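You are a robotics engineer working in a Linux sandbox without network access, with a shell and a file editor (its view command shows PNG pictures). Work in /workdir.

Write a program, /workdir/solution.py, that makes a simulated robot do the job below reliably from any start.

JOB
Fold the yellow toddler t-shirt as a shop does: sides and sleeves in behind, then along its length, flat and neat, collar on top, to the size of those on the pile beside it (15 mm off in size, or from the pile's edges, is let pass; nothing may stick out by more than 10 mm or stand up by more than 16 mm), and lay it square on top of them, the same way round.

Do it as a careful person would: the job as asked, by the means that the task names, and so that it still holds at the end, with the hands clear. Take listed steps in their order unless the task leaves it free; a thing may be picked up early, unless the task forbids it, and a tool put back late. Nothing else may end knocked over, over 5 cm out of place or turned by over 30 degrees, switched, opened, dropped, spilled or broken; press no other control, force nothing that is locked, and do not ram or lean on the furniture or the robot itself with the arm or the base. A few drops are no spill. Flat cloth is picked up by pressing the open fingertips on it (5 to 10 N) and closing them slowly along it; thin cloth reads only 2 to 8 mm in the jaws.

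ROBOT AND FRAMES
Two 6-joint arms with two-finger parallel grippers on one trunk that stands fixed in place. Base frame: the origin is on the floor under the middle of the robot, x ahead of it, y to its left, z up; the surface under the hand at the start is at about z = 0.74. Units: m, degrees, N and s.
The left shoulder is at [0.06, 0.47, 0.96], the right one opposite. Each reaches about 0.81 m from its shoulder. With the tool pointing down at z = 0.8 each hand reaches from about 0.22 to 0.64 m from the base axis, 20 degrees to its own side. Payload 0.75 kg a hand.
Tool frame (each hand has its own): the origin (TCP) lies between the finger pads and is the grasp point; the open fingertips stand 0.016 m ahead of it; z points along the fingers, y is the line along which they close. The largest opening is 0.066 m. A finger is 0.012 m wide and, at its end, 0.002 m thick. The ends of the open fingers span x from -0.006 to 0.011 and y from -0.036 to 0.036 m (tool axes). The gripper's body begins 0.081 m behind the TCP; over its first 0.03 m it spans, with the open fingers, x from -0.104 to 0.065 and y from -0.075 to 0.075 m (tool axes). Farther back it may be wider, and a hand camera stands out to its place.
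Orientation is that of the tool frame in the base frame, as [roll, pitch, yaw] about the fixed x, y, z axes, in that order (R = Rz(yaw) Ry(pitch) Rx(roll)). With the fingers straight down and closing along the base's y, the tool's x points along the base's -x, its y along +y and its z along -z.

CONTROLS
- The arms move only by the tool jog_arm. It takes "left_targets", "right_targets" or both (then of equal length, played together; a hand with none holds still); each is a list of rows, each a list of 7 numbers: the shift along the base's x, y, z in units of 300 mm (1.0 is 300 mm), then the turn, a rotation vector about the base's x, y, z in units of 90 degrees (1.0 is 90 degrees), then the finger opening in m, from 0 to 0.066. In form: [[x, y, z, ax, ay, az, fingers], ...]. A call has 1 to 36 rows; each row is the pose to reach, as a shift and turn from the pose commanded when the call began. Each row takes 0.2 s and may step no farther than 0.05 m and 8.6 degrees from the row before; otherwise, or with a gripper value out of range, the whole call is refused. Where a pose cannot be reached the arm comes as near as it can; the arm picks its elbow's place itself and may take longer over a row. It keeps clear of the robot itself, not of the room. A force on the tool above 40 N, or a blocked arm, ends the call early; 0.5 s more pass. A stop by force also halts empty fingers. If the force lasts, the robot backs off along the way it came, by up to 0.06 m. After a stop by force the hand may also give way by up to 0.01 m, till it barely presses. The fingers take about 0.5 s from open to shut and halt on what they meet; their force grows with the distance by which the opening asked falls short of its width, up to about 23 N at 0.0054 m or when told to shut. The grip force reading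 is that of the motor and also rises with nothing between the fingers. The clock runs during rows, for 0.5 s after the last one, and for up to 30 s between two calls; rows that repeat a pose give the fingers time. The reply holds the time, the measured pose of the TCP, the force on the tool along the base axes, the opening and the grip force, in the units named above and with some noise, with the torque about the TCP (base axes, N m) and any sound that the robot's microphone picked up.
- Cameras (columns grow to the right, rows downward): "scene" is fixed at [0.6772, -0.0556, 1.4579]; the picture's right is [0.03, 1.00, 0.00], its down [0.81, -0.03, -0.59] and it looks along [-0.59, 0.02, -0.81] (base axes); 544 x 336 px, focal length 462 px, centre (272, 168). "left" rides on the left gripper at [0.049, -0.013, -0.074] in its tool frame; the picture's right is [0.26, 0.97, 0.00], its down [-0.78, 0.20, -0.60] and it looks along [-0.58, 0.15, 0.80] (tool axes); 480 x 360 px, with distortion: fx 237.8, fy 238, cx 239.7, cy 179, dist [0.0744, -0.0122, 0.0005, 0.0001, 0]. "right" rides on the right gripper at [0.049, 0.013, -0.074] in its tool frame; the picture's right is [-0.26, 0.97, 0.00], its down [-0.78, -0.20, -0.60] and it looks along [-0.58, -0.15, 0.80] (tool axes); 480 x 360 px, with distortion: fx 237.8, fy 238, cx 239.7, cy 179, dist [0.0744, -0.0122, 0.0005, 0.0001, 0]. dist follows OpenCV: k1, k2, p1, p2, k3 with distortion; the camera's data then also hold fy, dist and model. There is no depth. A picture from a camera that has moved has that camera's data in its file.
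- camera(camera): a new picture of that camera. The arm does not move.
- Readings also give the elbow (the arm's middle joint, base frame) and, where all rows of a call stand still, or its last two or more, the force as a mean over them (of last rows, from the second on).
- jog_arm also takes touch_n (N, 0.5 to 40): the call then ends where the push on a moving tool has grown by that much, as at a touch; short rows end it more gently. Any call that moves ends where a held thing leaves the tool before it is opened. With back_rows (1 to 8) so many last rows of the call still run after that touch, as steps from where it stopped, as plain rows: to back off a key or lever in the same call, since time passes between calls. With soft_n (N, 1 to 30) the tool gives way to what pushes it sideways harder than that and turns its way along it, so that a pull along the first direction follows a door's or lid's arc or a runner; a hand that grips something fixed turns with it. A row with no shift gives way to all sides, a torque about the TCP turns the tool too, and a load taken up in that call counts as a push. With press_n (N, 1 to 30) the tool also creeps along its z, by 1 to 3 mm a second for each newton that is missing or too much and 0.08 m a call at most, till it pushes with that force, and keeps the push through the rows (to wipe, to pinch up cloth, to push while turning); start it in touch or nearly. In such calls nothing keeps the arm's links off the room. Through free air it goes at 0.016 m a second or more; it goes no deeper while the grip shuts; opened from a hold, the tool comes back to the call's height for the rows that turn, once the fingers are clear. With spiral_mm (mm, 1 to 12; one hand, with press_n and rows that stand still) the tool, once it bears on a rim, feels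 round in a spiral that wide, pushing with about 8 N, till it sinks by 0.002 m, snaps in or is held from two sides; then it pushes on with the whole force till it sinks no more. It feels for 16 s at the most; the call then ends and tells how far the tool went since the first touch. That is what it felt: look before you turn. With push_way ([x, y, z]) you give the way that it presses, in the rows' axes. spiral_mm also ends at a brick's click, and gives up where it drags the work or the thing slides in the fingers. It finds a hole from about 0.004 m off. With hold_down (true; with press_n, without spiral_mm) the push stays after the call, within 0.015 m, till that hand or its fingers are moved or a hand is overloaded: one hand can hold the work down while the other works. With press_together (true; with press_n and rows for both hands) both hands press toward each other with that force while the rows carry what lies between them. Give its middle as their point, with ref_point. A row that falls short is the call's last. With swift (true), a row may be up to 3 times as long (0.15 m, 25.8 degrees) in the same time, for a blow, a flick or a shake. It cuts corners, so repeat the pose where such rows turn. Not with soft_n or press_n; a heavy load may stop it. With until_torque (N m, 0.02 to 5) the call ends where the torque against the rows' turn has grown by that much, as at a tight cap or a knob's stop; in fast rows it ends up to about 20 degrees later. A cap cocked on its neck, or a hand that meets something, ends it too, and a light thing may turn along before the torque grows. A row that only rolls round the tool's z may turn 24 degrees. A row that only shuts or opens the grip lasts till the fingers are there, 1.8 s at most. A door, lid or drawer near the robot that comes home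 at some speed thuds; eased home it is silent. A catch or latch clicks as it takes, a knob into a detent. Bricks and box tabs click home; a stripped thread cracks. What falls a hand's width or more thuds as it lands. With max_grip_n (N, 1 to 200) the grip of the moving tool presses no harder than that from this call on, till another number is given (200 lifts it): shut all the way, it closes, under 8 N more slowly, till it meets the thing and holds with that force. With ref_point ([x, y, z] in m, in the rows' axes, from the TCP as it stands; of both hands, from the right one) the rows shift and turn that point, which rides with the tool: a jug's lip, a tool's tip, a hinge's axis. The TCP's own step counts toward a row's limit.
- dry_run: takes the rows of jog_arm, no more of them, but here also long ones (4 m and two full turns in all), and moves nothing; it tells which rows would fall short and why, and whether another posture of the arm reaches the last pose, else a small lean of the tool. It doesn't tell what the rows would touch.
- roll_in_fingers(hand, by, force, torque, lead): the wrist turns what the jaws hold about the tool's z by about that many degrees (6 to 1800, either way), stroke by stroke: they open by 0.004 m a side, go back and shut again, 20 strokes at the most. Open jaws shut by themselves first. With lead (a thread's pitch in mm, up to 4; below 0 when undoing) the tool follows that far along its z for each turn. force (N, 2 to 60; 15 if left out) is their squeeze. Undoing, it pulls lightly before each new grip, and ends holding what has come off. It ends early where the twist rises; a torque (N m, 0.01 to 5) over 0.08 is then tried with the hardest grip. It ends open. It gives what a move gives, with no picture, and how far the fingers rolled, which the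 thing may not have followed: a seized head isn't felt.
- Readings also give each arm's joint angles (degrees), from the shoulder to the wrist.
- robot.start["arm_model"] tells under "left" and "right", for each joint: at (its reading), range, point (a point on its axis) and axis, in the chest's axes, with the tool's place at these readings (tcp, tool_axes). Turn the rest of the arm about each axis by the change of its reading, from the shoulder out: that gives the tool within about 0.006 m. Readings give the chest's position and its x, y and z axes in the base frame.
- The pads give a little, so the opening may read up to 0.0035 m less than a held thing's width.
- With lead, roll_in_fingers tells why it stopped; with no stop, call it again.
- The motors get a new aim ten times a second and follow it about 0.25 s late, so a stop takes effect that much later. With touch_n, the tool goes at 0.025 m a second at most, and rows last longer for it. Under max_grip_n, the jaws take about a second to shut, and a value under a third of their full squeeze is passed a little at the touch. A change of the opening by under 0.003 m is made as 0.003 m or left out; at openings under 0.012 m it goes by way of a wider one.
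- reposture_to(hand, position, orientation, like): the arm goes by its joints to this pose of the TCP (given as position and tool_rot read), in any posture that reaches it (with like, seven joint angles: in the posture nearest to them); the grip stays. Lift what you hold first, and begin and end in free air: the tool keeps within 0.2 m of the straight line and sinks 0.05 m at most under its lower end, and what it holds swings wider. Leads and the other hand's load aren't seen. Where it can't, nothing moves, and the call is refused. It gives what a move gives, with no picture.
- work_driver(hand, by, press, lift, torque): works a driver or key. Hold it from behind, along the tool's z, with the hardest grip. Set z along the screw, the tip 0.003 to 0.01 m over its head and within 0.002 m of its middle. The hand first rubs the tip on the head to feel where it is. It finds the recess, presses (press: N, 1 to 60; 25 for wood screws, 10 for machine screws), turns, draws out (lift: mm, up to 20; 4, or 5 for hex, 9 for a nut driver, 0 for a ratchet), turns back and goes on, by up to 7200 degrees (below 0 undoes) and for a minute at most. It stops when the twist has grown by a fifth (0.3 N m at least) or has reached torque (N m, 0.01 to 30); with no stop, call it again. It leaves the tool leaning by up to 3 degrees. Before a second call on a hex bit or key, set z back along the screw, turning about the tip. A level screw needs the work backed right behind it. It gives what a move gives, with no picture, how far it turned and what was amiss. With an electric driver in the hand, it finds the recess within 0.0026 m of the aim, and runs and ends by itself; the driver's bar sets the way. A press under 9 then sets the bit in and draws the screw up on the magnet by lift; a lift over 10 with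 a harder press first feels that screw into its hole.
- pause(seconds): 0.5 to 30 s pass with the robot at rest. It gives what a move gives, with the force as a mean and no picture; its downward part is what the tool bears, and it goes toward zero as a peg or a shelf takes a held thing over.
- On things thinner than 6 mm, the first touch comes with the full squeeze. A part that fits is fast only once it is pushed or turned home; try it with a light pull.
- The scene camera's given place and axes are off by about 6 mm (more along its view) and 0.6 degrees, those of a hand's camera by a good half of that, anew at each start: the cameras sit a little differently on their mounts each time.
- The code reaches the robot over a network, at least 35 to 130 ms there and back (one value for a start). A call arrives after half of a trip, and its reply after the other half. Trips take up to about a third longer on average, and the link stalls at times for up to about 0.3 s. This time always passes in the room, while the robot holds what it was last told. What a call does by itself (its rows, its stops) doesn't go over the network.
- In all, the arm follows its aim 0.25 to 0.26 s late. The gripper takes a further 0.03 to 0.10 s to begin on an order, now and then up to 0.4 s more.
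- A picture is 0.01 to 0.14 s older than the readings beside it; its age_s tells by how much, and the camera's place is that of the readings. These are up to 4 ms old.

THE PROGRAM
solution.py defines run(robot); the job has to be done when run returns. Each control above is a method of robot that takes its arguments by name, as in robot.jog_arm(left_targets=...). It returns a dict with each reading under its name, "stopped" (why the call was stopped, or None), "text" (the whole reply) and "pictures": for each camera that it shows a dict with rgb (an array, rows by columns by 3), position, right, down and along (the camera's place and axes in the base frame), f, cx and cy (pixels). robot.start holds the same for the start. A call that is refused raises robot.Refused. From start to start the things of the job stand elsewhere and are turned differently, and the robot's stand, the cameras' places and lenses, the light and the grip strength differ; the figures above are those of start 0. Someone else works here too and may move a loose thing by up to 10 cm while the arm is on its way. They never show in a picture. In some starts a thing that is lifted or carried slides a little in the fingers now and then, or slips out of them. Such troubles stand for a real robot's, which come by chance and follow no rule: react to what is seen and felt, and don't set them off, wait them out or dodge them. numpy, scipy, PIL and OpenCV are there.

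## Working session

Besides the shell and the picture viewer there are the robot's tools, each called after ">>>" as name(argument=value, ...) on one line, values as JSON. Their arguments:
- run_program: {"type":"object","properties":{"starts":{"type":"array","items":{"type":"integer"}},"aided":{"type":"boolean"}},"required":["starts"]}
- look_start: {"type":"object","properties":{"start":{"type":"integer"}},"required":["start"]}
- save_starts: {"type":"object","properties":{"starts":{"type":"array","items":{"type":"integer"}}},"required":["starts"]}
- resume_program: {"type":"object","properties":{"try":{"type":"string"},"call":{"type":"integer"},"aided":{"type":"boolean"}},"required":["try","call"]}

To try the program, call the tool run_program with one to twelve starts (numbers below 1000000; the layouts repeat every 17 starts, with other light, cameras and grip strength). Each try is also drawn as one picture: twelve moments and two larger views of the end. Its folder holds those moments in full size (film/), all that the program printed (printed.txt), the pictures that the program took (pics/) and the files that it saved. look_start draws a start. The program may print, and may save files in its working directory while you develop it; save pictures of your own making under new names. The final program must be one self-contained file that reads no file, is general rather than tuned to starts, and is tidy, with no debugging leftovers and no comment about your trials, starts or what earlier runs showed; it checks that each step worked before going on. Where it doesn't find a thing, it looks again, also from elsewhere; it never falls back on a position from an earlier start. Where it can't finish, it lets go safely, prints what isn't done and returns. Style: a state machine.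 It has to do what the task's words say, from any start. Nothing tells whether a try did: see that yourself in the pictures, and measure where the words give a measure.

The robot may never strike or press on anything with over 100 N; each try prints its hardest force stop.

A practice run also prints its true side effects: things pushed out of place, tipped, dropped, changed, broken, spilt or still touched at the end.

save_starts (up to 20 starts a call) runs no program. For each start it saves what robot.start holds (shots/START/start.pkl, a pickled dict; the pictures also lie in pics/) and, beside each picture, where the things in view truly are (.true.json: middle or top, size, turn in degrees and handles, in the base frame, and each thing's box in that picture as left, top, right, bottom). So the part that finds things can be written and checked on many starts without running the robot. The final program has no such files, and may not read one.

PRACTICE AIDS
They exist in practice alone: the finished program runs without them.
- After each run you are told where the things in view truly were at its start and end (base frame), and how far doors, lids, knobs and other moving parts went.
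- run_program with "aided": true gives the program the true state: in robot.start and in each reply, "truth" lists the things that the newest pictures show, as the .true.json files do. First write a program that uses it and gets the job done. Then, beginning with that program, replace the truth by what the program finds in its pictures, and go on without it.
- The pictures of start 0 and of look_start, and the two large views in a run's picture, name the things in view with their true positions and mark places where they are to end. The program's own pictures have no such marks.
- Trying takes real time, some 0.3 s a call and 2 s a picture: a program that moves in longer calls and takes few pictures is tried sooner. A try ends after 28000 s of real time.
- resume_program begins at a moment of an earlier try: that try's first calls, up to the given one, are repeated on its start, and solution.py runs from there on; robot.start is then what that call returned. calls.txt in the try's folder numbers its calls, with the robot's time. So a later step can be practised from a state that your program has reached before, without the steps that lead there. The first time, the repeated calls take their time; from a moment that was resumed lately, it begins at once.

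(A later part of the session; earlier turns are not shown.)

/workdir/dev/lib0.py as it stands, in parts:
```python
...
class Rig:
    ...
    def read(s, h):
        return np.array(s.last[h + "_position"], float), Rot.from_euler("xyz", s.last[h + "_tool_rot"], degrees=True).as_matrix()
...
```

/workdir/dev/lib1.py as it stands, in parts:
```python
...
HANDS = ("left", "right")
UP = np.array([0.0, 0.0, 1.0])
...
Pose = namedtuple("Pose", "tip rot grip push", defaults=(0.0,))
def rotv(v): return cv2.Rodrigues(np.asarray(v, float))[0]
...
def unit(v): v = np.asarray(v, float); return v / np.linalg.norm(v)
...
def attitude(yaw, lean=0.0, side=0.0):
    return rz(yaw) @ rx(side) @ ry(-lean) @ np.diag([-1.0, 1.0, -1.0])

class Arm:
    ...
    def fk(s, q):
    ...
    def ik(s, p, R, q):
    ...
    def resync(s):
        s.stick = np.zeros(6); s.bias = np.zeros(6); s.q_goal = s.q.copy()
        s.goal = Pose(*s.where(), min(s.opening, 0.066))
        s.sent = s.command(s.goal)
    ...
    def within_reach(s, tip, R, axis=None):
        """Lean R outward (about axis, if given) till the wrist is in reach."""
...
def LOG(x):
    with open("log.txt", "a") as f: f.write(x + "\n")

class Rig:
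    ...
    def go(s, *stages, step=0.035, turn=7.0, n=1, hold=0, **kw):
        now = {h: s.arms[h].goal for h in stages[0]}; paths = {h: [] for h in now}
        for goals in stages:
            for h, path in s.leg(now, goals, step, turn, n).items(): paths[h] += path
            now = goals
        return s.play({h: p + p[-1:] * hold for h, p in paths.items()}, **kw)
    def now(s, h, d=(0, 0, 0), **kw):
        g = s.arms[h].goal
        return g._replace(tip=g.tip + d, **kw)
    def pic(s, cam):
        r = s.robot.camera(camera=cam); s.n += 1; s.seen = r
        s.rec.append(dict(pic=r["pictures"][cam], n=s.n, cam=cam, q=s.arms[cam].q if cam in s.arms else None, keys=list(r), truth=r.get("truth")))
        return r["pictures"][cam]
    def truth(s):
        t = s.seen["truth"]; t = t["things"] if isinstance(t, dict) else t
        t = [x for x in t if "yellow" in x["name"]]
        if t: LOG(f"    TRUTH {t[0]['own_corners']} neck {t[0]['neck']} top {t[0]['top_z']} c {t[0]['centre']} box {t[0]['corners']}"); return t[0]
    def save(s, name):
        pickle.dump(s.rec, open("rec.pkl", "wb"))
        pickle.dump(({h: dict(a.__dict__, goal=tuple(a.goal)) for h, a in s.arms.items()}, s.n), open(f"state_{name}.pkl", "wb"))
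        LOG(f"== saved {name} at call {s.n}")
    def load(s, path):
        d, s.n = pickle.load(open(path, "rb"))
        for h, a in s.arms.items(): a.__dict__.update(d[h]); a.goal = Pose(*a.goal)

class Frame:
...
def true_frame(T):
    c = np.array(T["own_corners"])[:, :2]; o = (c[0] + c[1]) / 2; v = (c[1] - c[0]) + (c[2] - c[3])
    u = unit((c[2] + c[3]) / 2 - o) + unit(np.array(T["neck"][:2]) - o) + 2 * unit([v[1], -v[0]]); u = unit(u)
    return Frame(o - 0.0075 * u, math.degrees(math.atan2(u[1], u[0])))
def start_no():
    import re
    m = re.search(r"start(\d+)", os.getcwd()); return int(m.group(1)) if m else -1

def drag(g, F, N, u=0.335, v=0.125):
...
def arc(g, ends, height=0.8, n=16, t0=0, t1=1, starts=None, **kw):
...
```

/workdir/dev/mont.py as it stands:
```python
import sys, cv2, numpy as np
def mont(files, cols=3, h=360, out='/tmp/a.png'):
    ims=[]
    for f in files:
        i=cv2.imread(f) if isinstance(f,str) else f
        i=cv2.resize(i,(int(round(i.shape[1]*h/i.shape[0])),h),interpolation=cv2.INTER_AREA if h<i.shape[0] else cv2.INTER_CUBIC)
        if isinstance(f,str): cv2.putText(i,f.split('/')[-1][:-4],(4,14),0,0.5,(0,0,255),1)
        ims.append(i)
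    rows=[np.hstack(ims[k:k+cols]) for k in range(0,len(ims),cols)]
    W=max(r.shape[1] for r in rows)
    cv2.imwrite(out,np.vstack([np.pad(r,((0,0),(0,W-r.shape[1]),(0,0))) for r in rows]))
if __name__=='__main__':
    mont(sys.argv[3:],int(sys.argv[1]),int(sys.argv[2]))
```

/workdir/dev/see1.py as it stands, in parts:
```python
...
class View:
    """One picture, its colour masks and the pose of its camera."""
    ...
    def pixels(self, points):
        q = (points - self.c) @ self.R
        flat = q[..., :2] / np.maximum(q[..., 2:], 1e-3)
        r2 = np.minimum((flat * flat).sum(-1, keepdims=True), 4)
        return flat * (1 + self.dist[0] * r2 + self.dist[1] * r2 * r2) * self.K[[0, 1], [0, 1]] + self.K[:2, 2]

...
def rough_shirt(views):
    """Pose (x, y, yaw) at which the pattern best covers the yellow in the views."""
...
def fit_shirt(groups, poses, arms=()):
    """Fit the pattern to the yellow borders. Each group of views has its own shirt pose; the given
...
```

View /workdir/start0/pics/000_scene.png

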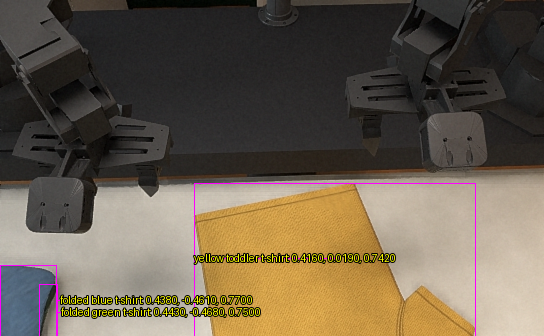

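```bash
cd /workdir; ls runs/006_start24 runs/006_start24/pics runs/006_start24/film; cat runs/006_start24/log.txt | cut -c1-260 | tail -60; cat shots/0/pics/000_scene.true.json
```

```text
runs/006_start24:
calls.txt
film
film.png
log.txt
pics
printed.txt
rec.pkl
solution.py
state_drag.pkl
state_side.pkl

runs/006_start24/film:
00_0s.png
01_7s.png
02_11s.png
03_24s.png
04_24s.png
05_26s.png
06_30s.png
07_35s.png
08_40s.png
09_46s.png
10_49s.png
11_49s.png

runs/006_start24/pics:
000_left.json
000_left.png
000_right.json
000_right.png
000_scene.json
000_scene.png
006_left.json
006_left.png
007_right.json
007_right.png
008_scene.json
008_scene.png
013_left.json
013_left.png
015_left.json
015_left.png
018_scene.json
018_scene.png
020_scene.json
020_scene.png
021_left.json
021_left.png
022_right.json
022_right.png
025_scene.json
025_scene.png
029_left.json
029_left.png
031_left.json
031_left.png
033_scene.json
033_scene.png
035_scene.json
035_scene.png
036_left.json
036_left.png
037_right.json
037_right.png
040_scene.json
040_scene.png
042_left.json
042_left.png
043_right.json
043_right.png
044_scene.json
044_scene.png
    TRUTH [[0.202, -0.127, 0.742], [0.21, 0.174, 0.742], [0.518, 0.245, 0.743], [0.506, -0.215, 0.743]] neck [0.591, 0.013, 0.742] top 0.748 c [0.411, 0.018, 0.742] box [[0.21, 0.174, 0.742], [0.202, -0.127, 0.742], [0.506, -0.215, 0.743], [0.518, 0.245, 0.743
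[1 hover] t=2.8 
    l tip=[0.5369, 0.1397, 0.7644] err=[0.1, 0.0, -0.6] rerr=[0.2, 0.1, 0.0] F=[-5.8, 4.4, -0.1] o=0.0 g=17.7 q=[35, 60, 44, 0, 76, -12]
    r tip=[0.5286, -0.1094, 0.7656] err=[-1.5, 0.8, 0.6] rerr=[-0.1, -0.2, -0.3] F=[-5.7, -4.6, 0.8] o=0.0 g=18.0 q=[38, 63, 40, 0, 77, -6]
[2 drag] t=6.8 
    l tip=[0.5995, 0.1219, 0.7428] err=[-3.5, -3.1, 0.8] rerr=[-0.1, -0.0, -0.6] F=[-6.1, 3.4, 5.4] o=0.0 g=18.1 q=[32, 66, 39, 4, 60, -16]
    r tip=[0.6023, -0.1183, 0.7446] err=[-0.7, 6.7, 2.6] rerr=[0.4, -0.2, 0.5] F=[-7.7, -2.3, 7.1] o=0.0 g=18.2 q=[32, 67, 37, 4, 62, -15]
[3 up] t=8.0 
    l tip=[0.5989, 0.1257, 0.7827] err=[-4.1, 0.7, -7.3] rerr=[0.4, 0.5, -0.1] F=[2.6, -0.9, -1.6] o=0.0 g=18.2 q=[31, 61, 40, 4, 64, -15]
    r tip=[0.6047, -0.125, 0.7862] err=[1.7, 0.0, -3.8] rerr=[0.3, 0.1, 0.2] F=[7.5, 3.5, -0.4] o=0.0 g=17.8 q=[31, 62, 38, 4, 65, -16]
[4 look] t=11.0 
    l tip=[0.3989, 0.1396, 1.0777] err=[-1.1, -0.4, -2.3] rerr=[0.0, 0.2, -0.3] F=[1.4, -0.1, -1.0] o=0.0659 g=0.1 q=[44, 27, 45, 0, 108, 44]
    r tip=[0.4012, -0.1408, 1.0769] err=[1.2, -0.8, -3.1] rerr=[-0.2, 0.3, 0.1] F=[0.7, -0.6, -1.5] o=0.066 g=0.0 q=[44, 27, 45, 0, 108, 44]
    TRUTH [[0.275, -0.15, 0.742], [0.272, 0.152, 0.742], [0.58, 0.229, 0.742], [0.582, -0.225, 0.742]] neck [0.657, 0.005, 0.742] top 0.747 c [0.478, 0.002, 0.742] box [[0.58, 0.229, 0.742], [0.272, 0.152, 0.742], [0.275, -0.15, 0.742], [0.582, -0.225, 0.742]]
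== saved drag at call 7
[8 watch] t=13.9 
    r tip=[0.4206, -0.2196, 0.9796] err=[0.6, 0.4, -0.4] rerr=[0.3, -0.1, -0.1] F=[3.7, 2.6, 1.2] o=0.066 g=0.0 q=[35, 16, 81, 0, 83, -35]
[9 pinch hover] t=17.1 
    l tip=[0.5618, 0.2371, 0.7626] err=[-0.7, 1.1, 0.6] rerr=[-0.1, -0.2, 0.2] F=[-0.5, -0.1, 1.3] o=0.0396 g=0.0 q=[25, 53, 60, 0, 67, 25]
[10 pinch press] t=18.9 
    l tip=[0.5594, 0.2375, 0.7396] err=[-3.0, 1.5, -1.4] rerr=[0.2, 0.7, -0.2] F=[-5.4, 2.1, 11.0] o=0.0394 g=0.2 q=[25, 56, 59, 0, 66, 25]
[12 pinch shut] t=21.8 
    l tip=[0.5643, 0.2203, 0.7405] err=[1.8, 4.3, -0.5] rerr=[0.3, 0.3, 0.3] F=[-3.5, 3.2, 7.1] o=0.0013 g=23.1 q=[26, 58, 54, 0, 69, 27]
[14 arc1] t=24.1 
    l tip=[0.5606, 0.0943, 0.8397] err=[-2.8, -0.6, -3.6] rerr=[0.4, 0.7, -0.1] F=[2.6, -2.3, 0.3] o=0.0013 g=23.6 q=[37, 57, 38, 0, 74, 37]
    TRUTH [[0.276, -0.148, 0.742], [0.275, 0.152, 0.749], [0.581, 0.101, 0.841], [0.582, -0.225, 0.742]] neck [0.658, 0.006, 0.742] top 0.844 c [0.479, -0.003, 0.748] box [[0.275, 0.152, 0.749], [0.276, -0.148, 0.742], [0.582, -0.225, 0.742], [0.632, 0.128, 0.
[16 arc2] t=26.4 
    l tip=[0.5645, -0.0275, 0.7546] err=[0.3, -1.5, 2.6] rerr=[0.2, 0.1, 0.2] F=[1.1, 0.1, 1.3] o=0.0012 g=22.6 q=[45, 69, 37, 0, 42, 45]
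    TRUTH [[0.275, -0.148, 0.742], [0.274, 0.079, 0.747], [0.587, -0.017, 0.763], [0.582, -0.225, 0.742]] neck [0.658, 0.006, 0.742] top 0.764 c [0.479, -0.02, 0.744] box [[0.276, 0.099, 0.753], [0.275, -0.148, 0.742], [0.582, -0.225, 0.742], [0.653, 0.083, 0.
[20 open] t=28.5 
    l tip=[0.5643, -0.0296, 0.7533] err=[0.1, -3.5, 1.3] rerr=[-0.3, -0.1, 0.1] F=[2.5, -2.3, 2.3] o=0.0299 g=0.0 q=[45, 69, 37, 0, 40, 45]
[21 off] t=29.9 
    l tip=[0.5626, -0.0282, 0.8248] err=[-1.6, -2.1, -7.2] rerr=[0.4, 0.5, -0.0] F=[-0.3, 1.1, -1.4] o=0.0301 g=0.0 q=[45, 62, 37, 0, 48, 45]
    TRUTH [[0.277, -0.148, 0.742], [0.274, 0.079, 0.747], [0.569, -0.034, 0.758], [0.584, -0.22, 0.742]] neck [0.657, 0.01, 0.742] top 0.764 c [0.478, -0.018, 0.744] box [[0.276, 0.1, 0.752], [0.277, -0.148, 0.742], [0.584, -0.22, 0.742], [0.651, 0.087, 0.744]
[23 pinch hover] t=33.2 
    l tip=[0.2842, 0.1486, 0.7612] err=[-0.8, 0.0, -0.8] rerr=[0.0, 0.0, 0.2] F=[0.9, -1.4, 0.7] o=0.0361 g=0.1 q=[55, 27, 110, 0, 42, 56]
[24 pinch press] t=35.0 
    l tip=[0.2825, 0.1509, 0.7385] err=[-2.5, 2.4, -2.5] rerr=[0.5, 0.4, 0.1] F=[1.9, -0.3, 6.4] o=0.0361 g=0.1 q=[55, 30, 111, 0, 40, 55]
[26 pinch shut] t=37.7 
    l tip=[0.2841, 0.1395, 0.7386] err=[-1.0, 8.4, -2.4] rerr=[1.3, 0.9, -0.1] F=[-3.1, 9.2, 11.4] o=0.0 g=18.2 q=[56, 32, 107, 0, 42, 56]
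[28 arc1] t=40.0 
    l tip=[0.2856, 0.0934, 0.7775] err=[0.2, 0.3, 0.6] rerr=[-0.0, -0.0, -0.1] F=[-1.4, 4.5, 0.6] o=0.0 g=18.0 q=[59, 32, 98, 0, 50, 59]
    TRUTH [[0.277, -0.148, 0.742], [0.274, 0.079, 0.747], [0.569, -0.034, 0.758], [0.584, -0.22, 0.742]] neck [0.657, 0.01, 0.742] top 0.764 c [0.478, -0.018, 0.744] box [[0.276, 0.1, 0.752], [0.277, -0.148, 0.742], [0.584, -0.22, 0.742], [0.651, 0.087, 0.744]
[30 arc2] t=42.3 
    l tip=[0.2867, 0.0551, 0.7529] err=[1.0, -0.0, 0.9] rerr=[0.2, 0.1, -0.1] F=[-1.8, 3.7, 0.3] o=0.0 g=17.7 q=[61, 40, 88, 0, 52, 62]
    TRUTH [[0.277, -0.148, 0.742], [0.274, 0.079, 0.747], [0.569, -0.034, 0.758], [0.584, -0.22, 0.742]] neck [0.657, 0.01, 0.742] top 0.764 c [0.478, -0.018, 0.744] box [[0.276, 0.1, 0.752], [0.277, -0.148, 0.742], [0.584, -0.22, 0.742], [0.651, 0.087, 0.744]
[34 open] t=44.0 
    l tip=[0.2864, 0.0542, 0.753] err=[0.7, -0.9, 1.0] rerr=[0.1, 0.1, -0.1] F=[-1.4, 3.0, 0.5] o=0.03 g=0.0 q=[61, 40, 88, 0, 52, 62]
[35 off] t=45.4 
    l tip=[0.2862, 0.0544, 0.8305] err=[0.6, -0.7, -1.5] rerr=[0.2, 0.2, -0.1] F=[0.4, 0.6, -1.8] o=0.03 g=0.1 q=[61, 32, 86, 0, 63, 62]
    TRUTH [[0.277, -0.148, 0.742], [0.273, 0.08, 0.747], [0.569, -0.034, 0.758], [0.584, -0.22, 0.742]] neck [0.657, 0.01, 0.742] top 0.764 c [0.478, -0.017, 0.744] box [[0.276, 0.105, 0.75], [0.277, -0.148, 0.742], [0.584, -0.22, 0.742], [0.651, 0.087, 0.745]
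[37 look] t=48.4 
    l tip=[0.4013, 0.1394, 1.0807] err=[1.3, -0.6, 0.7] rerr=[-0.1, 0.1, -0.4] F=[-4.0, 3.7, -3.7] o=0.066 g=0.1 q=[44, 28, 43, 0, 109, 44]
    r tip=[0.4006, -0.14, 1.0793] err=[0.6, -0.0, -0.7] rerr=[-0.1, 0.1, 0.0] F=[-3.0, -3.3, -2.7] o=0.066 g=0.0 q=[44, 27, 44, 0, 109, 44]
    TRUTH [[0.277, -0.148, 0.742], [0.273, 0.08, 0.747], [0.569, -0.034, 0.758], [0.584, -0.22, 0.742]] neck [0.657, 0.01, 0.742] top 0.764 c [0.478, -0.017, 0.744] box [[0.276, 0.105, 0.75], [0.277, -0.148, 0.742], [0.584, -0.22, 0.742], [0.651, 0.087, 0.745]
== saved side at call 40
{"time_s": 0.0, "things": [{"name": "yellow toddler t-shirt", "centre": [0.416, 0.019, 0.742], "corners": [[0.469, 0.265, 0.743], [0.185, 0.126, 0.743], [0.245, -0.169, 0.742], [0.56, -0.187, 0.743]], "top_z": 0.748, "own_corners": [[0.245, -0.169, 0.742], [0.185, 0.126, 0.743], [0.469, 0.265, 0.743], [0.56, -0.187, 0.743]], "lies_open": 1.0, "neck": [0.592, 0.055, 0.742], "box": [194, 183, 475, 336]}, {"name": "folded blue t-shirt", "centre": [0.438, -0.461, 0.77], "size": [0.18, 0.199, 0.02], "yaw": -94.0, "tilt": 0, "foot_top_z": [0.76, 0.781], "box": [0, 265, 56, 336]}, {"name": "folded green t-shirt", "centre": [0.443, -0.468, 0.75], "size": [0.18, 0.199, 0.02], "yaw": -96.0, "tilt": 0, "foot_top_z": [0.737, 0.762], "box": [39, 284, 57, 336]}]}
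```

View /workdir/runs/006_start24/film.png

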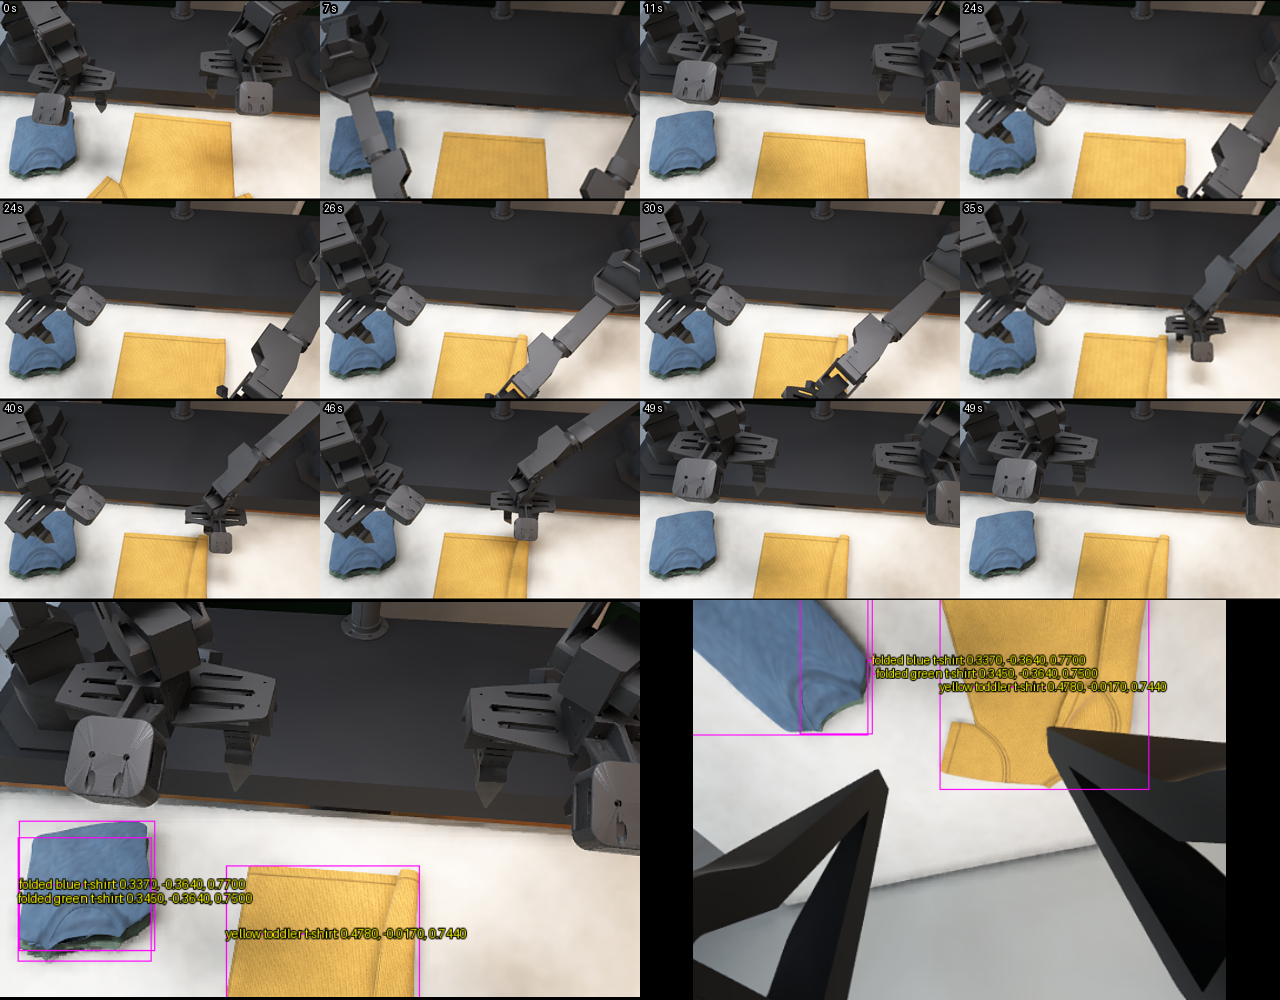

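```bash
cd /workdir/runs/006_start24/pics; python3 ../../../dev/mont.py 3 360 013_left.png 015_left.png 020_scene.png 029_left.png 031_left.png 042_left.png
```

```text
(no output)
```

View /tmp/a.png

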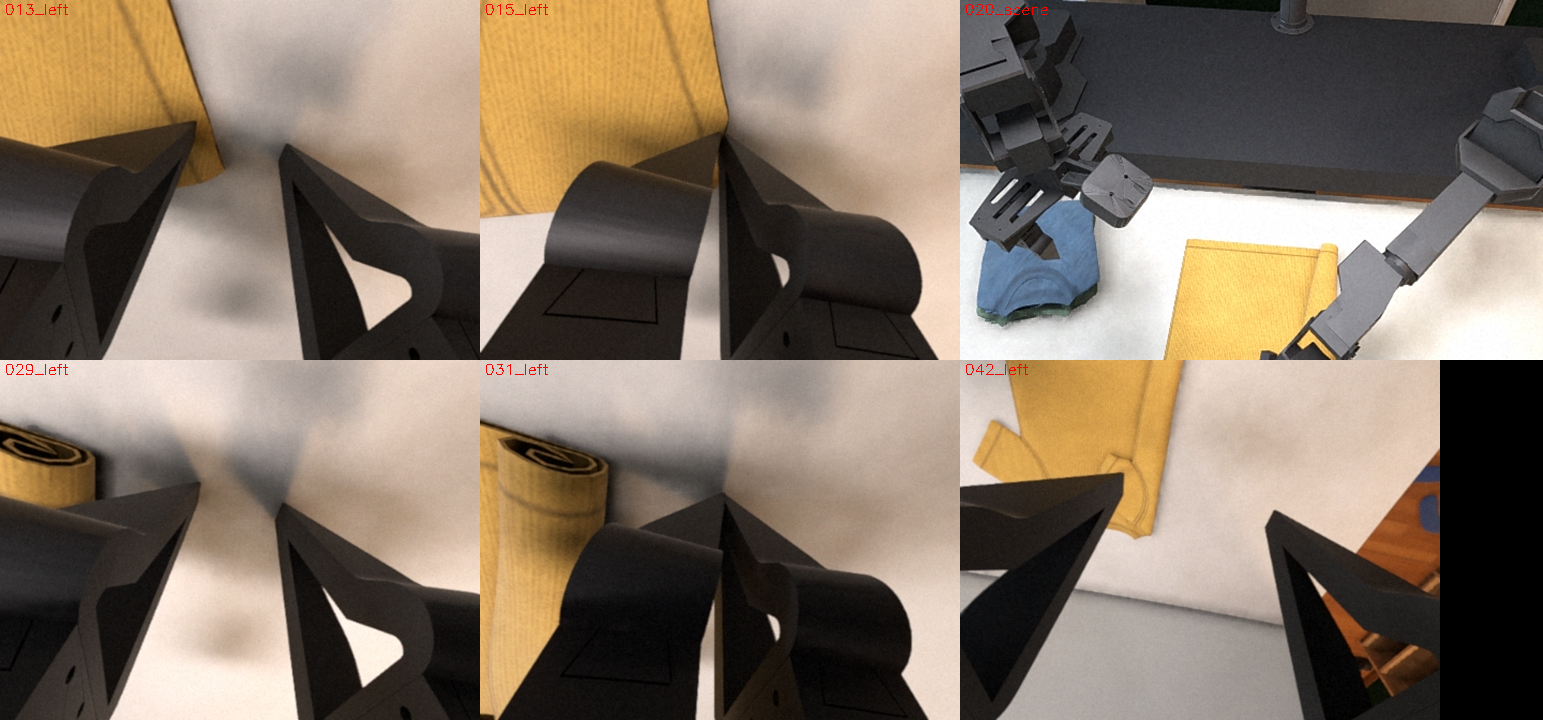

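```bash
cd /workdir; cat dev/e2.py; echo ------; cat dev/e3.py | head -60; tail -30 runs/006_start41/log.txt | cut -c1-250
```

```text
def run(robot):
    g = Rig(robot)
    st = robot.start
    K = {h: Kin(st["arm_model"][h], np.array([0, 0, 0.96])) for h in HANDS}
    for h in HANDS: g.cmd[h] = (g.cmd[h][0], DOWN)
    rng = np.random.default_rng(1)
    rec = []
    def sample(h, centre):
        sg = 1 if h == "left" else -1
        while True:
            p = np.array([rng.uniform(0.28, 0.55), sg * (rng.uniform(-0.05, 0.2) if centre else rng.uniform(0.3, 0.42)), rng.uniform(0.88, 1.15)])
            R = attitude(-sg * rng.uniform(-30, 90), rng.uniform(-25, 25), rng.uniform(-15, 15))
            q, e = K[h].ik(p, R)
            if e > 1e-3 or q[2] > math.radians(115) or abs(q[4]) > math.radians(118) or q[4] < 0.3: continue
            cam = p + R @ [0.049, 0, -0.074]
            d = R @ np.array([-0.3, 0, 0.95]); hit = cam + d * (0.74 - cam[2]) / d[2]
            if np.linalg.norm(hit[:2] - [0.43, 0.02]) < (0.13 if centre else 0.24): return p, R, 0.066
    for i in range(20):
        goals = {h: sample(h, (i // 5) % 2 == (h == "left")) for h in HANDS}
        g.go(goals, hold=1, tag=str(i))
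        rec.append(dict(cmd=dict(g.cmd), read={k: v for k, v in g.last.items() if k != "pictures"}, pics={h: g.pic(h) for h in HANDS}))
        if i % 2:
            for k in range(2):
                g.go({h: (g.cmd[h][0] + rng.normal(0, 0.008, 3), None, None) for h in HANDS}, tag="small")
                rec.append(dict(cmd=dict(g.cmd), read={k: v for k, v in g.last.items() if k != "pictures"}))
    pickle.dump((rec, st), open("rec.pkl", "wb"))
------
def run(robot):
    g = Rig(robot); print(os.getcwd(), start_no(), os.path.exists("/workdir/dev/lib1.py"))
    var = (start_no() // 17) % 4
    F = true_frame(g.truth()); N = Frame([0.25, 0.0], 0)
    # where can the tool go near the platform?
    for yaw in (0, 90, -90):
        for x in (0.19, 0.21, 0.23, 0.25):
            a = g.arms["right"]; p0, R0 = a.sent; R = attitude(yaw); p = np.array([x, -0.1, 0.757])
            rows = [[*((q - p0) / 0.3).tolist(), *(logm(R @ R0.T) / (math.pi / 2)).tolist(), 0.04] for q in (p + [0, 0, 0.15], p)]
            if var == 0: LOG(f"{yaw} {x} " + robot.dry_run(right_targets=rows)["text"][:300]); g.n += 1
    u, v = [(0.27, 0.12), (0.33, 0.13), (0.20, 0.13), (0.27, 0.12)][var]
    grip = [0.0, 0.0, 0.0, 0.04][var]
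    def at(Fr, z, push=0):
        o = {}
        for h, a in g.arms.items():
            tip = Fr.at(u, a.side * v, z); R = attitude(Fr.yaw - a.side * 45)
            o[h] = Pose(tip, a.within_reach(tip, R, R[:, 1]), grip, push)
        return o
    g.go(at(F, 0.03), hold=1, learn=1, tag="hover")
    g.go(at(F, 0.015), hold=1, learn=1, tag="hover")
    for push in ([0, 3, 6, 9, 4] if var == 0 else [4]):
        g.go(at(F, 0.002, push), n=2, hold=1, tag=f"push {push}")
    g.go(at(N, 0.002, 4), step=0.008, hold=1, tag="drag")
    g.go(at(N, 0.05), hold=0, tag="up")
    g.go({h: Pose(np.array([0.36, a.side * 0.15, 1.1]), attitude(0), 0.066) for h, a in g.arms.items()}, learn=1, hold=1, tag="look")
    g.pic("left"); g.pic("right"); g.pic("scene"); g.truth()
    g.save("drag")
[16 arc2] t=26.3 
    l tip=[0.2905, 0.0568, 0.7545] err=[2.5, -1.6, 2.5] rerr=[-0.3, -0.2, 0.2] F=[-0.3, 2.9, 0.8] o=0.0 g=0.1 q=[61, 39, 89, 0, 52, 60]
    TRUTH [[0.27, -0.138, 0.742], [0.281, 0.161, 0.742], [0.584, 0.23, 0.741], [0.574, -0.226, 0.742]] neck [0.658, 0.002, 0.742] top 0.748 c [0.478, 0.006, 0.742] box [[0.281, 0.161, 0.742], [0.27, -0.138, 0.742], [0.574, -0.226, 0.742], [0.584, 0.2
[20 open] t=28.1 
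    l tip=[0.291, 0.0561, 0.7525] err=[3.1, -2.3, 0.5] rerr=[-0.4, -0.4, 0.5] F=[0.5, -0.6, 1.0] o=0.03 g=0.1 q=[61, 39, 89, 0, 51, 61]
[21 off] t=29.4 
    l tip=[0.2891, 0.0583, 0.8302] err=[1.2, -0.1, -1.8] rerr=[-0.0, -0.1, 0.3] F=[0.0, 0.2, -1.7] o=0.03 g=0.1 q=[61, 31, 87, 0, 62, 61]
    TRUTH [[0.27, -0.138, 0.742], [0.281, 0.161, 0.742], [0.584, 0.23, 0.741], [0.574, -0.226, 0.742]] neck [0.658, 0.002, 0.742] top 0.748 c [0.478, 0.006, 0.742] box [[0.281, 0.161, 0.742], [0.27, -0.138, 0.742], [0.574, -0.226, 0.742], [0.584, 0.2
[23 pinch hover] t=32.7 
    l tip=[0.5667, 0.239, 0.7592] err=[-0.6, 3.9, -2.8] rerr=[0.5, 0.9, 0.2] F=[-4.3, 2.6, 0.2] o=0.039 g=0.0 q=[24, 55, 56, 0, 70, 24]
[24 pinch press] t=34.5 
    l tip=[0.5695, 0.2367, 0.74] err=[2.1, 1.6, -1.0] rerr=[-0.2, -0.7, 0.2] F=[-0.8, 0.5, 5.4] o=0.039 g=0.4 q=[25, 56, 57, 0, 66, 24]
[26 pinch shut] t=37.1 
    l tip=[0.5688, 0.2177, 0.7408] err=[1.6, 2.6, -0.2] rerr=[-0.3, -0.4, 0.5] F=[-5.4, 2.9, 4.6] o=0.002 g=32.9 q=[26, 58, 53, 0, 68, 26]
[28 arc1] t=39.4 
    l tip=[0.5678, 0.0909, 0.8427] err=[1.6, -3.3, -0.6] rerr=[-0.1, -0.5, -0.4] F=[-2.1, 1.7, -0.1] o=0.0018 g=33.2 q=[37, 57, 37, 0, 73, 36]
    TRUTH [[0.27, -0.138, 0.742], [0.281, 0.161, 0.746], [0.583, 0.095, 0.845], [0.574, -0.226, 0.742]] neck [0.657, 0.003, 0.742] top 0.847 c [0.478, -0.002, 0.749] box [[0.281, 0.161, 0.746], [0.27, -0.138, 0.742], [0.574, -0.226, 0.742], [0.639, 0
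[30 arc2] t=41.6 
    l tip=[0.5687, -0.0315, 0.7559] err=[3.5, -4.7, 3.9] rerr=[-0.7, -0.9, 0.2] F=[-3.6, 3.9, 1.0] o=0.0018 g=33.5 q=[45, 69, 36, 0, 40, 45]
    TRUTH [[0.27, -0.138, 0.742], [0.276, 0.067, 0.748], [0.586, -0.024, 0.759], [0.574, -0.226, 0.742]] neck [0.657, 0.003, 0.742] top 0.765 c [0.478, -0.021, 0.745] box [[0.278, 0.098, 0.753], [0.27, -0.138, 0.742], [0.574, -0.226, 0.742], [0.655, 
[34 open] t=43.7 
    l tip=[0.5684, -0.0327, 0.7561] err=[3.1, -5.9, 4.1] rerr=[-1.0, -1.0, 0.2] F=[-4.5, 4.0, 1.4] o=0.0296 g=0.0 q=[45, 69, 36, 0, 40, 45]
[35 off] t=45.0 
    l tip=[0.5691, -0.0338, 0.8357] err=[3.9, -6.9, 3.7] rerr=[-1.2, -1.6, -0.1] F=[6.3, -5.4, 0.0] o=0.0298 g=0.1 q=[45, 62, 36, 0, 46, 44]
    TRUTH [[0.27, -0.138, 0.742], [0.276, 0.067, 0.748], [0.569, -0.034, 0.766], [0.575, -0.225, 0.742]] neck [0.657, 0.004, 0.742] top 0.766 c [0.477, -0.02, 0.744] box [[0.278, 0.099, 0.752], [0.27, -0.138, 0.742], [0.575, -0.225, 0.742], [0.654, 0
[37 look] t=48.0 
    l tip=[0.4023, 0.1327, 1.0815] err=[2.3, -7.3, 1.5] rerr=[-0.7, -1.0, 0.1] F=[-0.1, 0.5, -2.5] o=0.0658 g=0.2 q=[45, 28, 42, 0, 108, 45]
    r tip=[0.3989, -0.142, 1.0795] err=[-1.1, -2.0, -0.5] rerr=[-0.0, 0.0, 0.1] F=[-4.2, -3.7, -2.6] o=0.0658 g=0.0 q=[44, 26, 46, 0, 108, 44]
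    TRUTH [[0.27, -0.138, 0.742], [0.276, 0.067, 0.748], [0.569, -0.034, 0.766], [0.575, -0.225, 0.742]] neck [0.657, 0.004, 0.742] top 0.766 c [0.477, -0.02, 0.744] box [[0.278, 0.099, 0.752], [0.27, -0.138, 0.742], [0.575, -0.225, 0.742], [0.654, 0
== saved side at call 40
```

```bash
cd /workdir/dev; cat > exp1.py <<'EOF'

def snap(g, cams=HANDS):
    return [View(g.pic(c), g.arms.get(c)) for c in cams]
def frame_of(p): return Frame(p[:2], math.degrees(p[2]))
def report(g, F, tag):
    T = true_frame(g.truth()); LOG(f"    FIT {tag} err {np.round((F.o - T.o)[:2] * 1000, 1)} {F.yaw - T.yaw:.1f} " + " ".join(f"{np.degrees(a.offsets).round(1)} {(a.mount[:3]*1000).round(1)}" for a in g.arms.values()))
def view_from(g, x, y, z, yaw, lean, tag="view"):
    g.go({h: Pose(np.array([x, a.side * y, z]), attitude(-a.side * yaw, lean), 0.066) for h, a in g.arms.items()}, tag=tag, step=0.045, turn=8)
    return snap(g)
def survey(g):
    V = [View(p, g.arms.get(c)) for c, p in g.robot.start["pictures"].items()]
    for v in [(0.42, 0.13, 1.10, 0, 0), (0.34, 0.14, 0.95, 25, -10), (0.42, 0.17, 1.02, 75, 5), (0.50, 0.17, 0.95, 35, 15)]:
        V += view_from(g, *v)
    P, sh = fit_shirt([V], [rough_shirt(V)[0]], list(g.arms.values()))
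    for a in g.arms.values(): a.resync()
    g.groups, g.poses = [V], list(P)
    F = frame_of(P[0]); report(g, F, "survey"); LOG(str([(int(a), int(b)) for _, a, b in sh]))
    return F
def relook(g, N):
    V = view_from(g, 0.55, 0.15, 0.95, 20, 10) + view_from(g, 0.36, 0.14, 1.0, 0, -5)
    P, sh = fit_shirt(g.groups + [V], g.poses + [np.r_[N.o[:2], math.radians(N.yaw)]], list(g.arms.values()))
    for a in g.arms.values(): a.resync()
    g.groups.append(V); g.poses = list(P)
    F = frame_of(P[-1]); report(g, F, "relook"); LOG(str([(int(a), int(b)) for k, a, b in sh if k == len(P) - 1]))
    return F
def jaws(arm, inner, out, width, z=0.0, push=0.0, scoop=0.0):
    yaw = math.degrees(math.atan2(out[1], out[0])) - 90
    mid = -arm.side * 45
    yaw = mid + (yaw - mid + 90) % 180 - 90
    R = rotv(np.cross(UP, out) * math.radians(scoop)) @ attitude(yaw)
    if np.linalg.norm(inner - arm.shoulder) > 0.66 and abs(out @ unit(inner - arm.shoulder)) > 0.7: R = arm.within_reach(inner + out * 0.02, R)
    else: R = arm.within_reach(inner + out * 0.02, R, R[:, 1])
    y = R[:, 1] * np.sign(R[:, 1] @ out)
    tip = inner + y * width / 2; tip[2] = inner[2] + z + abs(y[2]) * width / 2
    return Pose(tip, R, width, push)
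def pinch(g, spec, push=6, tag="pinch", pics=False, scoop=0, rows=8):
    P = lambda f, z, push=0: {h: jaws(g.arms[h], i, o, w * f, z, push, scoop) for h, (i, o, w) in spec.items()}
    g.go(P(1, 0.06), P(1, 0.022), hold=1, learn=1, tag=tag + " hover")
    g.go(P(1, 0.001), P(1, 0.001, push), step=0.008, n=2, hold=1, tag=tag + " press")
    if pics: [g.pic(h) for h in spec]
    g.go(P(0, 0.001, push), n=rows, hold=2, tag=tag + " shut")
    if pics: [g.pic(h) for h in spec]
    LOG("    PINCH " + tag + " " + str({h: g.arms[h].opening for h in spec}))
def release(g, hands, width=0.03):
    g.go({h: g.now(h, grip=width) for h in hands}, tag="open")
    g.go({h: g.now(h, UP * 0.08) for h in hands}, step=0.02, tag="off")
def inspect(g):
    view_from(g, 0.50, 0.13, 1.08, 0, -12); view_from(g, 0.46, 0.14, 1.0, 80, 0); g.pic("scene"); g.truth()
EOF
cat > e5.py <<'EOF'
def run(robot):
    g = Rig(robot)
    var = (start_no() // 17) % 12
    F = survey(g); N = Frame([0.268, -0.03 if var in (5, 6) else 0.0], 0)
    drag(g, F, N)
    F = relook(g, N); g.save("drag")
    U = F.R[:, 0]; m = 0.09
    for near, far in (HANDS, HANDS[::-1]):
        s = g.arms[near].side; V = s * F.R[:, 1]
        at = lambda u, v, z=0.0: F.at(u, s * v, z)
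        def fold(spec, scoop=4, du=0, over=0, height=0.8, shift=np.zeros(3), tag=""):
            pinch(g, {h: (at(u, v) + shift, V, w) for h, (u, v, w) in spec.items()}, pics=True, scoop=scoop, tag=tag)
            starts = {h: g.now(h) for h in spec}; ends = {h: at(u + du, 2 * m - v - over, 0.012) for h, (u, v, w) in spec.items()}
            arc(g, ends, starts=starts, height=height, tag="arc")
            if over: g.go({h: g.now(h, V * over) for h in spec}, step=0.01, tag="back")
            [g.pic(h) for h in HANDS]; g.truth()
            release(g, spec); g.pic(far); g.pic("scene"); return g.truth()
        sleeve = (0.298, 0.213, 0.04)
        if var not in (5, 6): g.go({far: Pose(np.array([0.44, -s * 0.20, 0.98]), attitude(s * 75, 25), 0.066)}, tag="watch")
        if var in (0, 1, 2, 3, 4, 11):
            hem, scoop = {0: ((0.025, 0.13, 0.04), 0), 1: ((0.025, 0.12, 0.05), 4), 2: ((0.025, 0.13, 0.04), 8), 3: ((0.06, 0.128, 0.04), 4), 4: ((0.12, 0.128, 0.04), 4), 11: ((0.02, 0.137, 0.03), 4)}[var]
            k = 2 if s > 0 else 3
            g.pic("scene"); g.pic(far); T0 = g.truth(); T1 = fold({near: hem}, scoop, tag="hem")
            shift = (np.array(T1["own_corners"][k]) - T0["own_corners"][k]) * [1, 1, 0]; LOG(f"    sleeve shift {shift}")
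            fold({near: sleeve}, shift=shift, tag="sleeve")
        if var == 5: fold({near: sleeve, far: (0.025, 0.13, 0.035)}, tag="both")
        if var == 6: fold({near: sleeve, far: (0.06, 0.13, 0.035)}, tag="both")
        if var == 7: fold({near: sleeve}, du=0.025, tag="sleeve")
        if var == 8: fold({near: (0.275, 0.198, 0.04)}, du=0.01, tag="sleeve")
        if var == 9: fold({near: sleeve}, over=0.035, tag="sleeve")
        if var == 10: fold({near: sleeve}, height=1.0, tag="sleeve")
        if var in (5, 6): break
    inspect(g); g.save("side")
EOF
cat lib1.py see1.py exp1.py e5.py > ../solution.py; python3 -c "
exec(open('../solution.py').read())"; python3 -c "print([17*(12+k)+(k*3+1)%17 for k in range(12)])"
```

```text
[205, 225, 245, 265, 285, 305, 308, 328, 348, 368, 388, 391]
```

```bash
cd /workdir/dev; cat > mock.py <<'EOF'
"""Ideal robot for catching coding slips: python3 mock.py START"""
import sys, os, pickle, json, glob, math, copy
import numpy as np, cv2
n = int(sys.argv[1]); os.makedirs(f'/tmp/mock/start{n}', exist_ok=True); os.chdir(f'/tmp/mock/start{n}')
if os.path.exists('log.txt'): os.remove('log.txt')
S = {}; exec(open('/workdir/solution.py').read(), S)
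M = {}; exec(open('/workdir/dev/lib1.py').read() + open('/workdir/dev/see1.py').read(), M); M['LOG'] = lambda x: None
Rot, rotv = M['Rot'], M['rotv']
class Robot:
    class Refused(Exception): pass
    def __init__(s):
        d = pickle.load(open(f'/workdir/shots/{n % 17}/start.pkl', 'rb')); T = {}
        for f in glob.glob(f'/workdir/shots/{n % 17}/pics/*.true.json'):
            for t in json.load(open(f))['things']: T[t['name']] = t
        d['truth'] = dict(things=list(T.values())); s.start = d; s.now = {k: v for k, v in d.items() if k != 'pictures'}
        s.arms = {h: M['Arm'](h, d) for h in ('left', 'right')}; s.t = 0; s.T = T
        s.cmd = {h: (a.read_p, a.read_R) for h, a in s.arms.items()}; s.q = {h: a.q for h, a in s.arms.items()}
        s.cam = {}
        for h, a in s.arms.items():
            p = d['pictures'][h]; s.cam[h] = (a.read_R.T @ (p['position'] - a.read_p), a.read_R.T @ np.array([p['right'], p['down'], p['along']]).T)
    def jog_arm(s, left_targets=None, right_targets=None, **kw):
        for h, rows in (('left', left_targets), ('right', right_targets)):
            if rows is None: continue
            assert 1 <= len(rows) <= 36; p0, R0 = s.cmd[h]; a = s.arms[h]; k = len(rows)
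            for r in rows:
                p, R = p0 + 0.3 * np.array(r[:3]), rotv(np.array(r[3:6]) * math.pi / 2) @ R0
                assert np.linalg.norm(p - s.cmd[h][0]) <= 0.05 and np.linalg.norm(M['logm'](R @ s.cmd[h][1].T)) <= math.radians(8.6) and 0 <= r[6] <= 0.066
                s.cmd[h] = p, R; s.q[h], e = a.ik(p, R, s.q[h])
                if e > 0.003: print('unreachable', h, p.round(3), np.degrees(s.q[h]).round())
            q = s.q[h] + a.SAG * a.fk(s.q[h])[3]; p, R = a.fk(q)[:2]
            s.now.update({h + '_position': p.tolist(), h + '_tool_rot': Rot.from_matrix(R).as_euler('xyz', degrees=True).tolist(), h + '_opening': max(rows[-1][6], 0.002), h + '_joint angles': np.insert(np.degrees(q), 2, 0).tolist()})
        s.t += 0.2 * k + 0.6
        return dict(s.now, clock=round(s.t, 1), stopped=None, text='', pictures={})
    def pause(s, seconds): s.t += seconds; return dict(s.now, clock=round(s.t, 1), stopped=None, text='', pictures={})
    def camera(s, camera):
        p = dict(s.start['pictures'][camera])
        if camera != 'scene':
            t, R = np.array(s.now[camera + '_position']), Rot.from_euler('xyz', s.now[camera + '_tool_rot'], degrees=True).as_matrix()
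            c, Q = t + R @ s.cam[camera][0], R @ s.cam[camera][1]
            p.update(position=c, right=Q[:, 0], down=Q[:, 1], along=Q[:, 2])
            v = M['View'](p); im = np.full_like(p['rgb'], 220)
            F = M['true_frame'](s.T['yellow toddler t-shirt'])
            dense = lambda P: np.concatenate([np.linspace(a, b, 10) for a, b in zip(P, np.roll(P, -1, 0))])
            cv2.fillPoly(im, [(v.pixels(dense(np.array([F.at(u, w, 0.003) for u, w in M['OUTLINE']]))) * 8).astype(np.int32)], (220, 175, 70), shift=3)
            b = s.T.get('folded blue t-shirt')
            if b: cv2.fillPoly(im, [(v.pixels(dense(np.array([np.array(b['centre']) + M['rz'](b['yaw']) @ [i * 0.09, j * 0.1, 0.008] for i, j in ((1, 1), (1, -1), (-1, -1), (-1, 1))]))) * 8).astype(np.int32)], (70, 110, 160), shift=3)
            p['rgb'] = im
        return dict(s.now, clock=round(s.t, 1), stopped=None, text='', pictures={camera: p})
r = Robot(); S['run'](r); print('done, sim time', round(r.t, 1))
EOF
for n in 205 305 368; do python3 mock.py $n; grep -E "FIT|IK" /tmp/mock/start$n/log.txt | cut -c1-200 | head; done
```

```text
done, sim time 81.4
    FIT survey err [-4.  -2.9] 0.5 [ 0.3 -0.1  0.2  0.2  0.5  0.8] [-1.5  0.5  0.9] [ 0.1 -0.2  0.3  0.1  0.  -0.4] [ 0.1 -1.2  0.8]
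    FIT relook err [-3.9 -0.1] 0.2 [ 0.2 -0.   0.1  0.3  0.5  0.4] [-0.8  0.8  0.8] [ 0.2 -0.   0.2  0.1  0.  -0.1] [ 0.2 -0.6  0.5]
done, sim time 33.6
    FIT survey err [-2.3  0. ] -0.1 [0.2 0.1 0.  0.  0.  0. ] [-0.2  0.5 -0.3] [0.  0.1 0.1 0.1 0.  0.1] [ 0.3  0.4 -0. ]
    FIT relook err [-2.2 -0. ] -0.0 [ 0.1  0.1  0.   0.1 -0.   0. ] [-0.3  0.4 -0.4] [-0.   0.1  0.   0.1  0.   0.1] [ 0.2  0.6 -0.2]
   IK miss left 0.0026 [46. 70. 38.  7. 29. 43.]
   IK miss left 0.0026 [46. 70. 38.  7. 29. 43.]
unreachable left [ 0.575 -0.131  0.91 ] [49. 70. 26. 15. 11. 36.]
unreachable left [ 0.574 -0.089  0.859] [  46.   64.   46. -134.   -6.  175.]
unreachable left [ 0.574 -0.089  0.879] [  46.   61.   47. -141.   -8.  175.]
done, sim time 58.2
    FIT survey err [-3.3 -3.2] -0.1 [ 0.5  0.3 -0.2 -0.  -0.2  0.3] [-0.6 -0.2 -0.5] [-0.3 -0.1  0.1  0.2  0.2 -0.2] [2.5 1.7 0.9]
    FIT relook err [-3.1 -2.2] -0.2 [ 0.5  0.3 -0.2  0.  -0.2  0.2] [-1.1  0.2 -0.6] [-0.4 -0.1  0.1  0.2  0.2 -0.2] [2.1 1.6 0.9]
   IK miss left 0.0544 [48. 70. 34. 19. 10. 32.]
   IK miss left 0.1166 [49. 70. 32. 20.  9. 32.]
   IK miss left 0.1756 [49. 70. 40. 25.  3. 27.]
   IK miss left 0.3639 [ 48.  70.  30.  -4. -75.  54.]
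   IK miss left 0.1068 [ 48.  70.  43. -18. -14.  69.]
   IK miss left 0.0730 [  47.   70.   40. -107.   -5.  158.]
   IK miss left 0.0504 [ 47.  70.  43. -95.  -5. 146.]
   IK miss left 0.0504 [ 47.  70.  43. -95.  -5. 146.]
```

```bash
cd /workdir/dev; sed -i 's/N = Frame(\[0.268, -0.03 if var in (5, 6) else 0.0\], 0)/N = Frame([0.265, {7: 0.025, 9: 0.04}.get(var, 0.0)], 0)/; s/if var in (5, 6): break/if var in (5, 6, 7, 9): break/' e5.py; cat lib1.py see1.py exp1.py e5.py > ../solution.py; for n in 305 328 368 348; do python3 mock.py $n; grep -E "IK" /tmp/mock/start$n/log.txt | cut -c1-200 | head -3; done
```

```text
done, sim time 34.0
   IK miss left 0.0026 [46. 70. 38.  7. 29. 43.]
   IK miss left 0.0026 [46. 70. 38.  7. 29. 43.]
done, sim time 40.2
   IK miss left 0.0290 [51. 70. 38. 15. 14. 29.]
   IK miss left 0.0602 [51. 70. 39. 24.  9. 20.]
   IK miss left 0.0602 [51. 70. 39. 24.  9. 20.]
unreachable left [ 0.575 -0.131  0.91 ] [49. 70. 26. 15. 11. 36.]
unreachable left [ 0.574 -0.089  0.859] [  46.   64.   46. -134.   -6.  175.]
unreachable left [ 0.574 -0.089  0.879] [  46.   61.   47. -141.   -8.  175.]
unreachable left [ 0.571 -0.079  0.89 ] [  46.   58.   49. -149.  -11.  175.]
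unreachable left [ 0.566 -0.064  0.906] [  45.   54.   51. -156.  -18.  175.]
unreachable left [ 0.561 -0.045  0.933] [  43.   49.   51. -162.  -28.  175.]
unreachable left [ 0.554 -0.021  0.962] [  42.   46.   48. -166.  -42.  175.]
unreachable left [0.547 0.004 0.987] [  41.   46.   41. -168.  -58.  175.]
done, sim time 41.0
   IK miss left 0.0543 [48. 70. 34. 19. 10. 32.]
   IK miss left 0.1163 [49. 70. 32. 20.  9. 32.]
   IK miss left 0.1755 [49. 70. 40. 25.  3. 27.]
done, sim time 57.2
```

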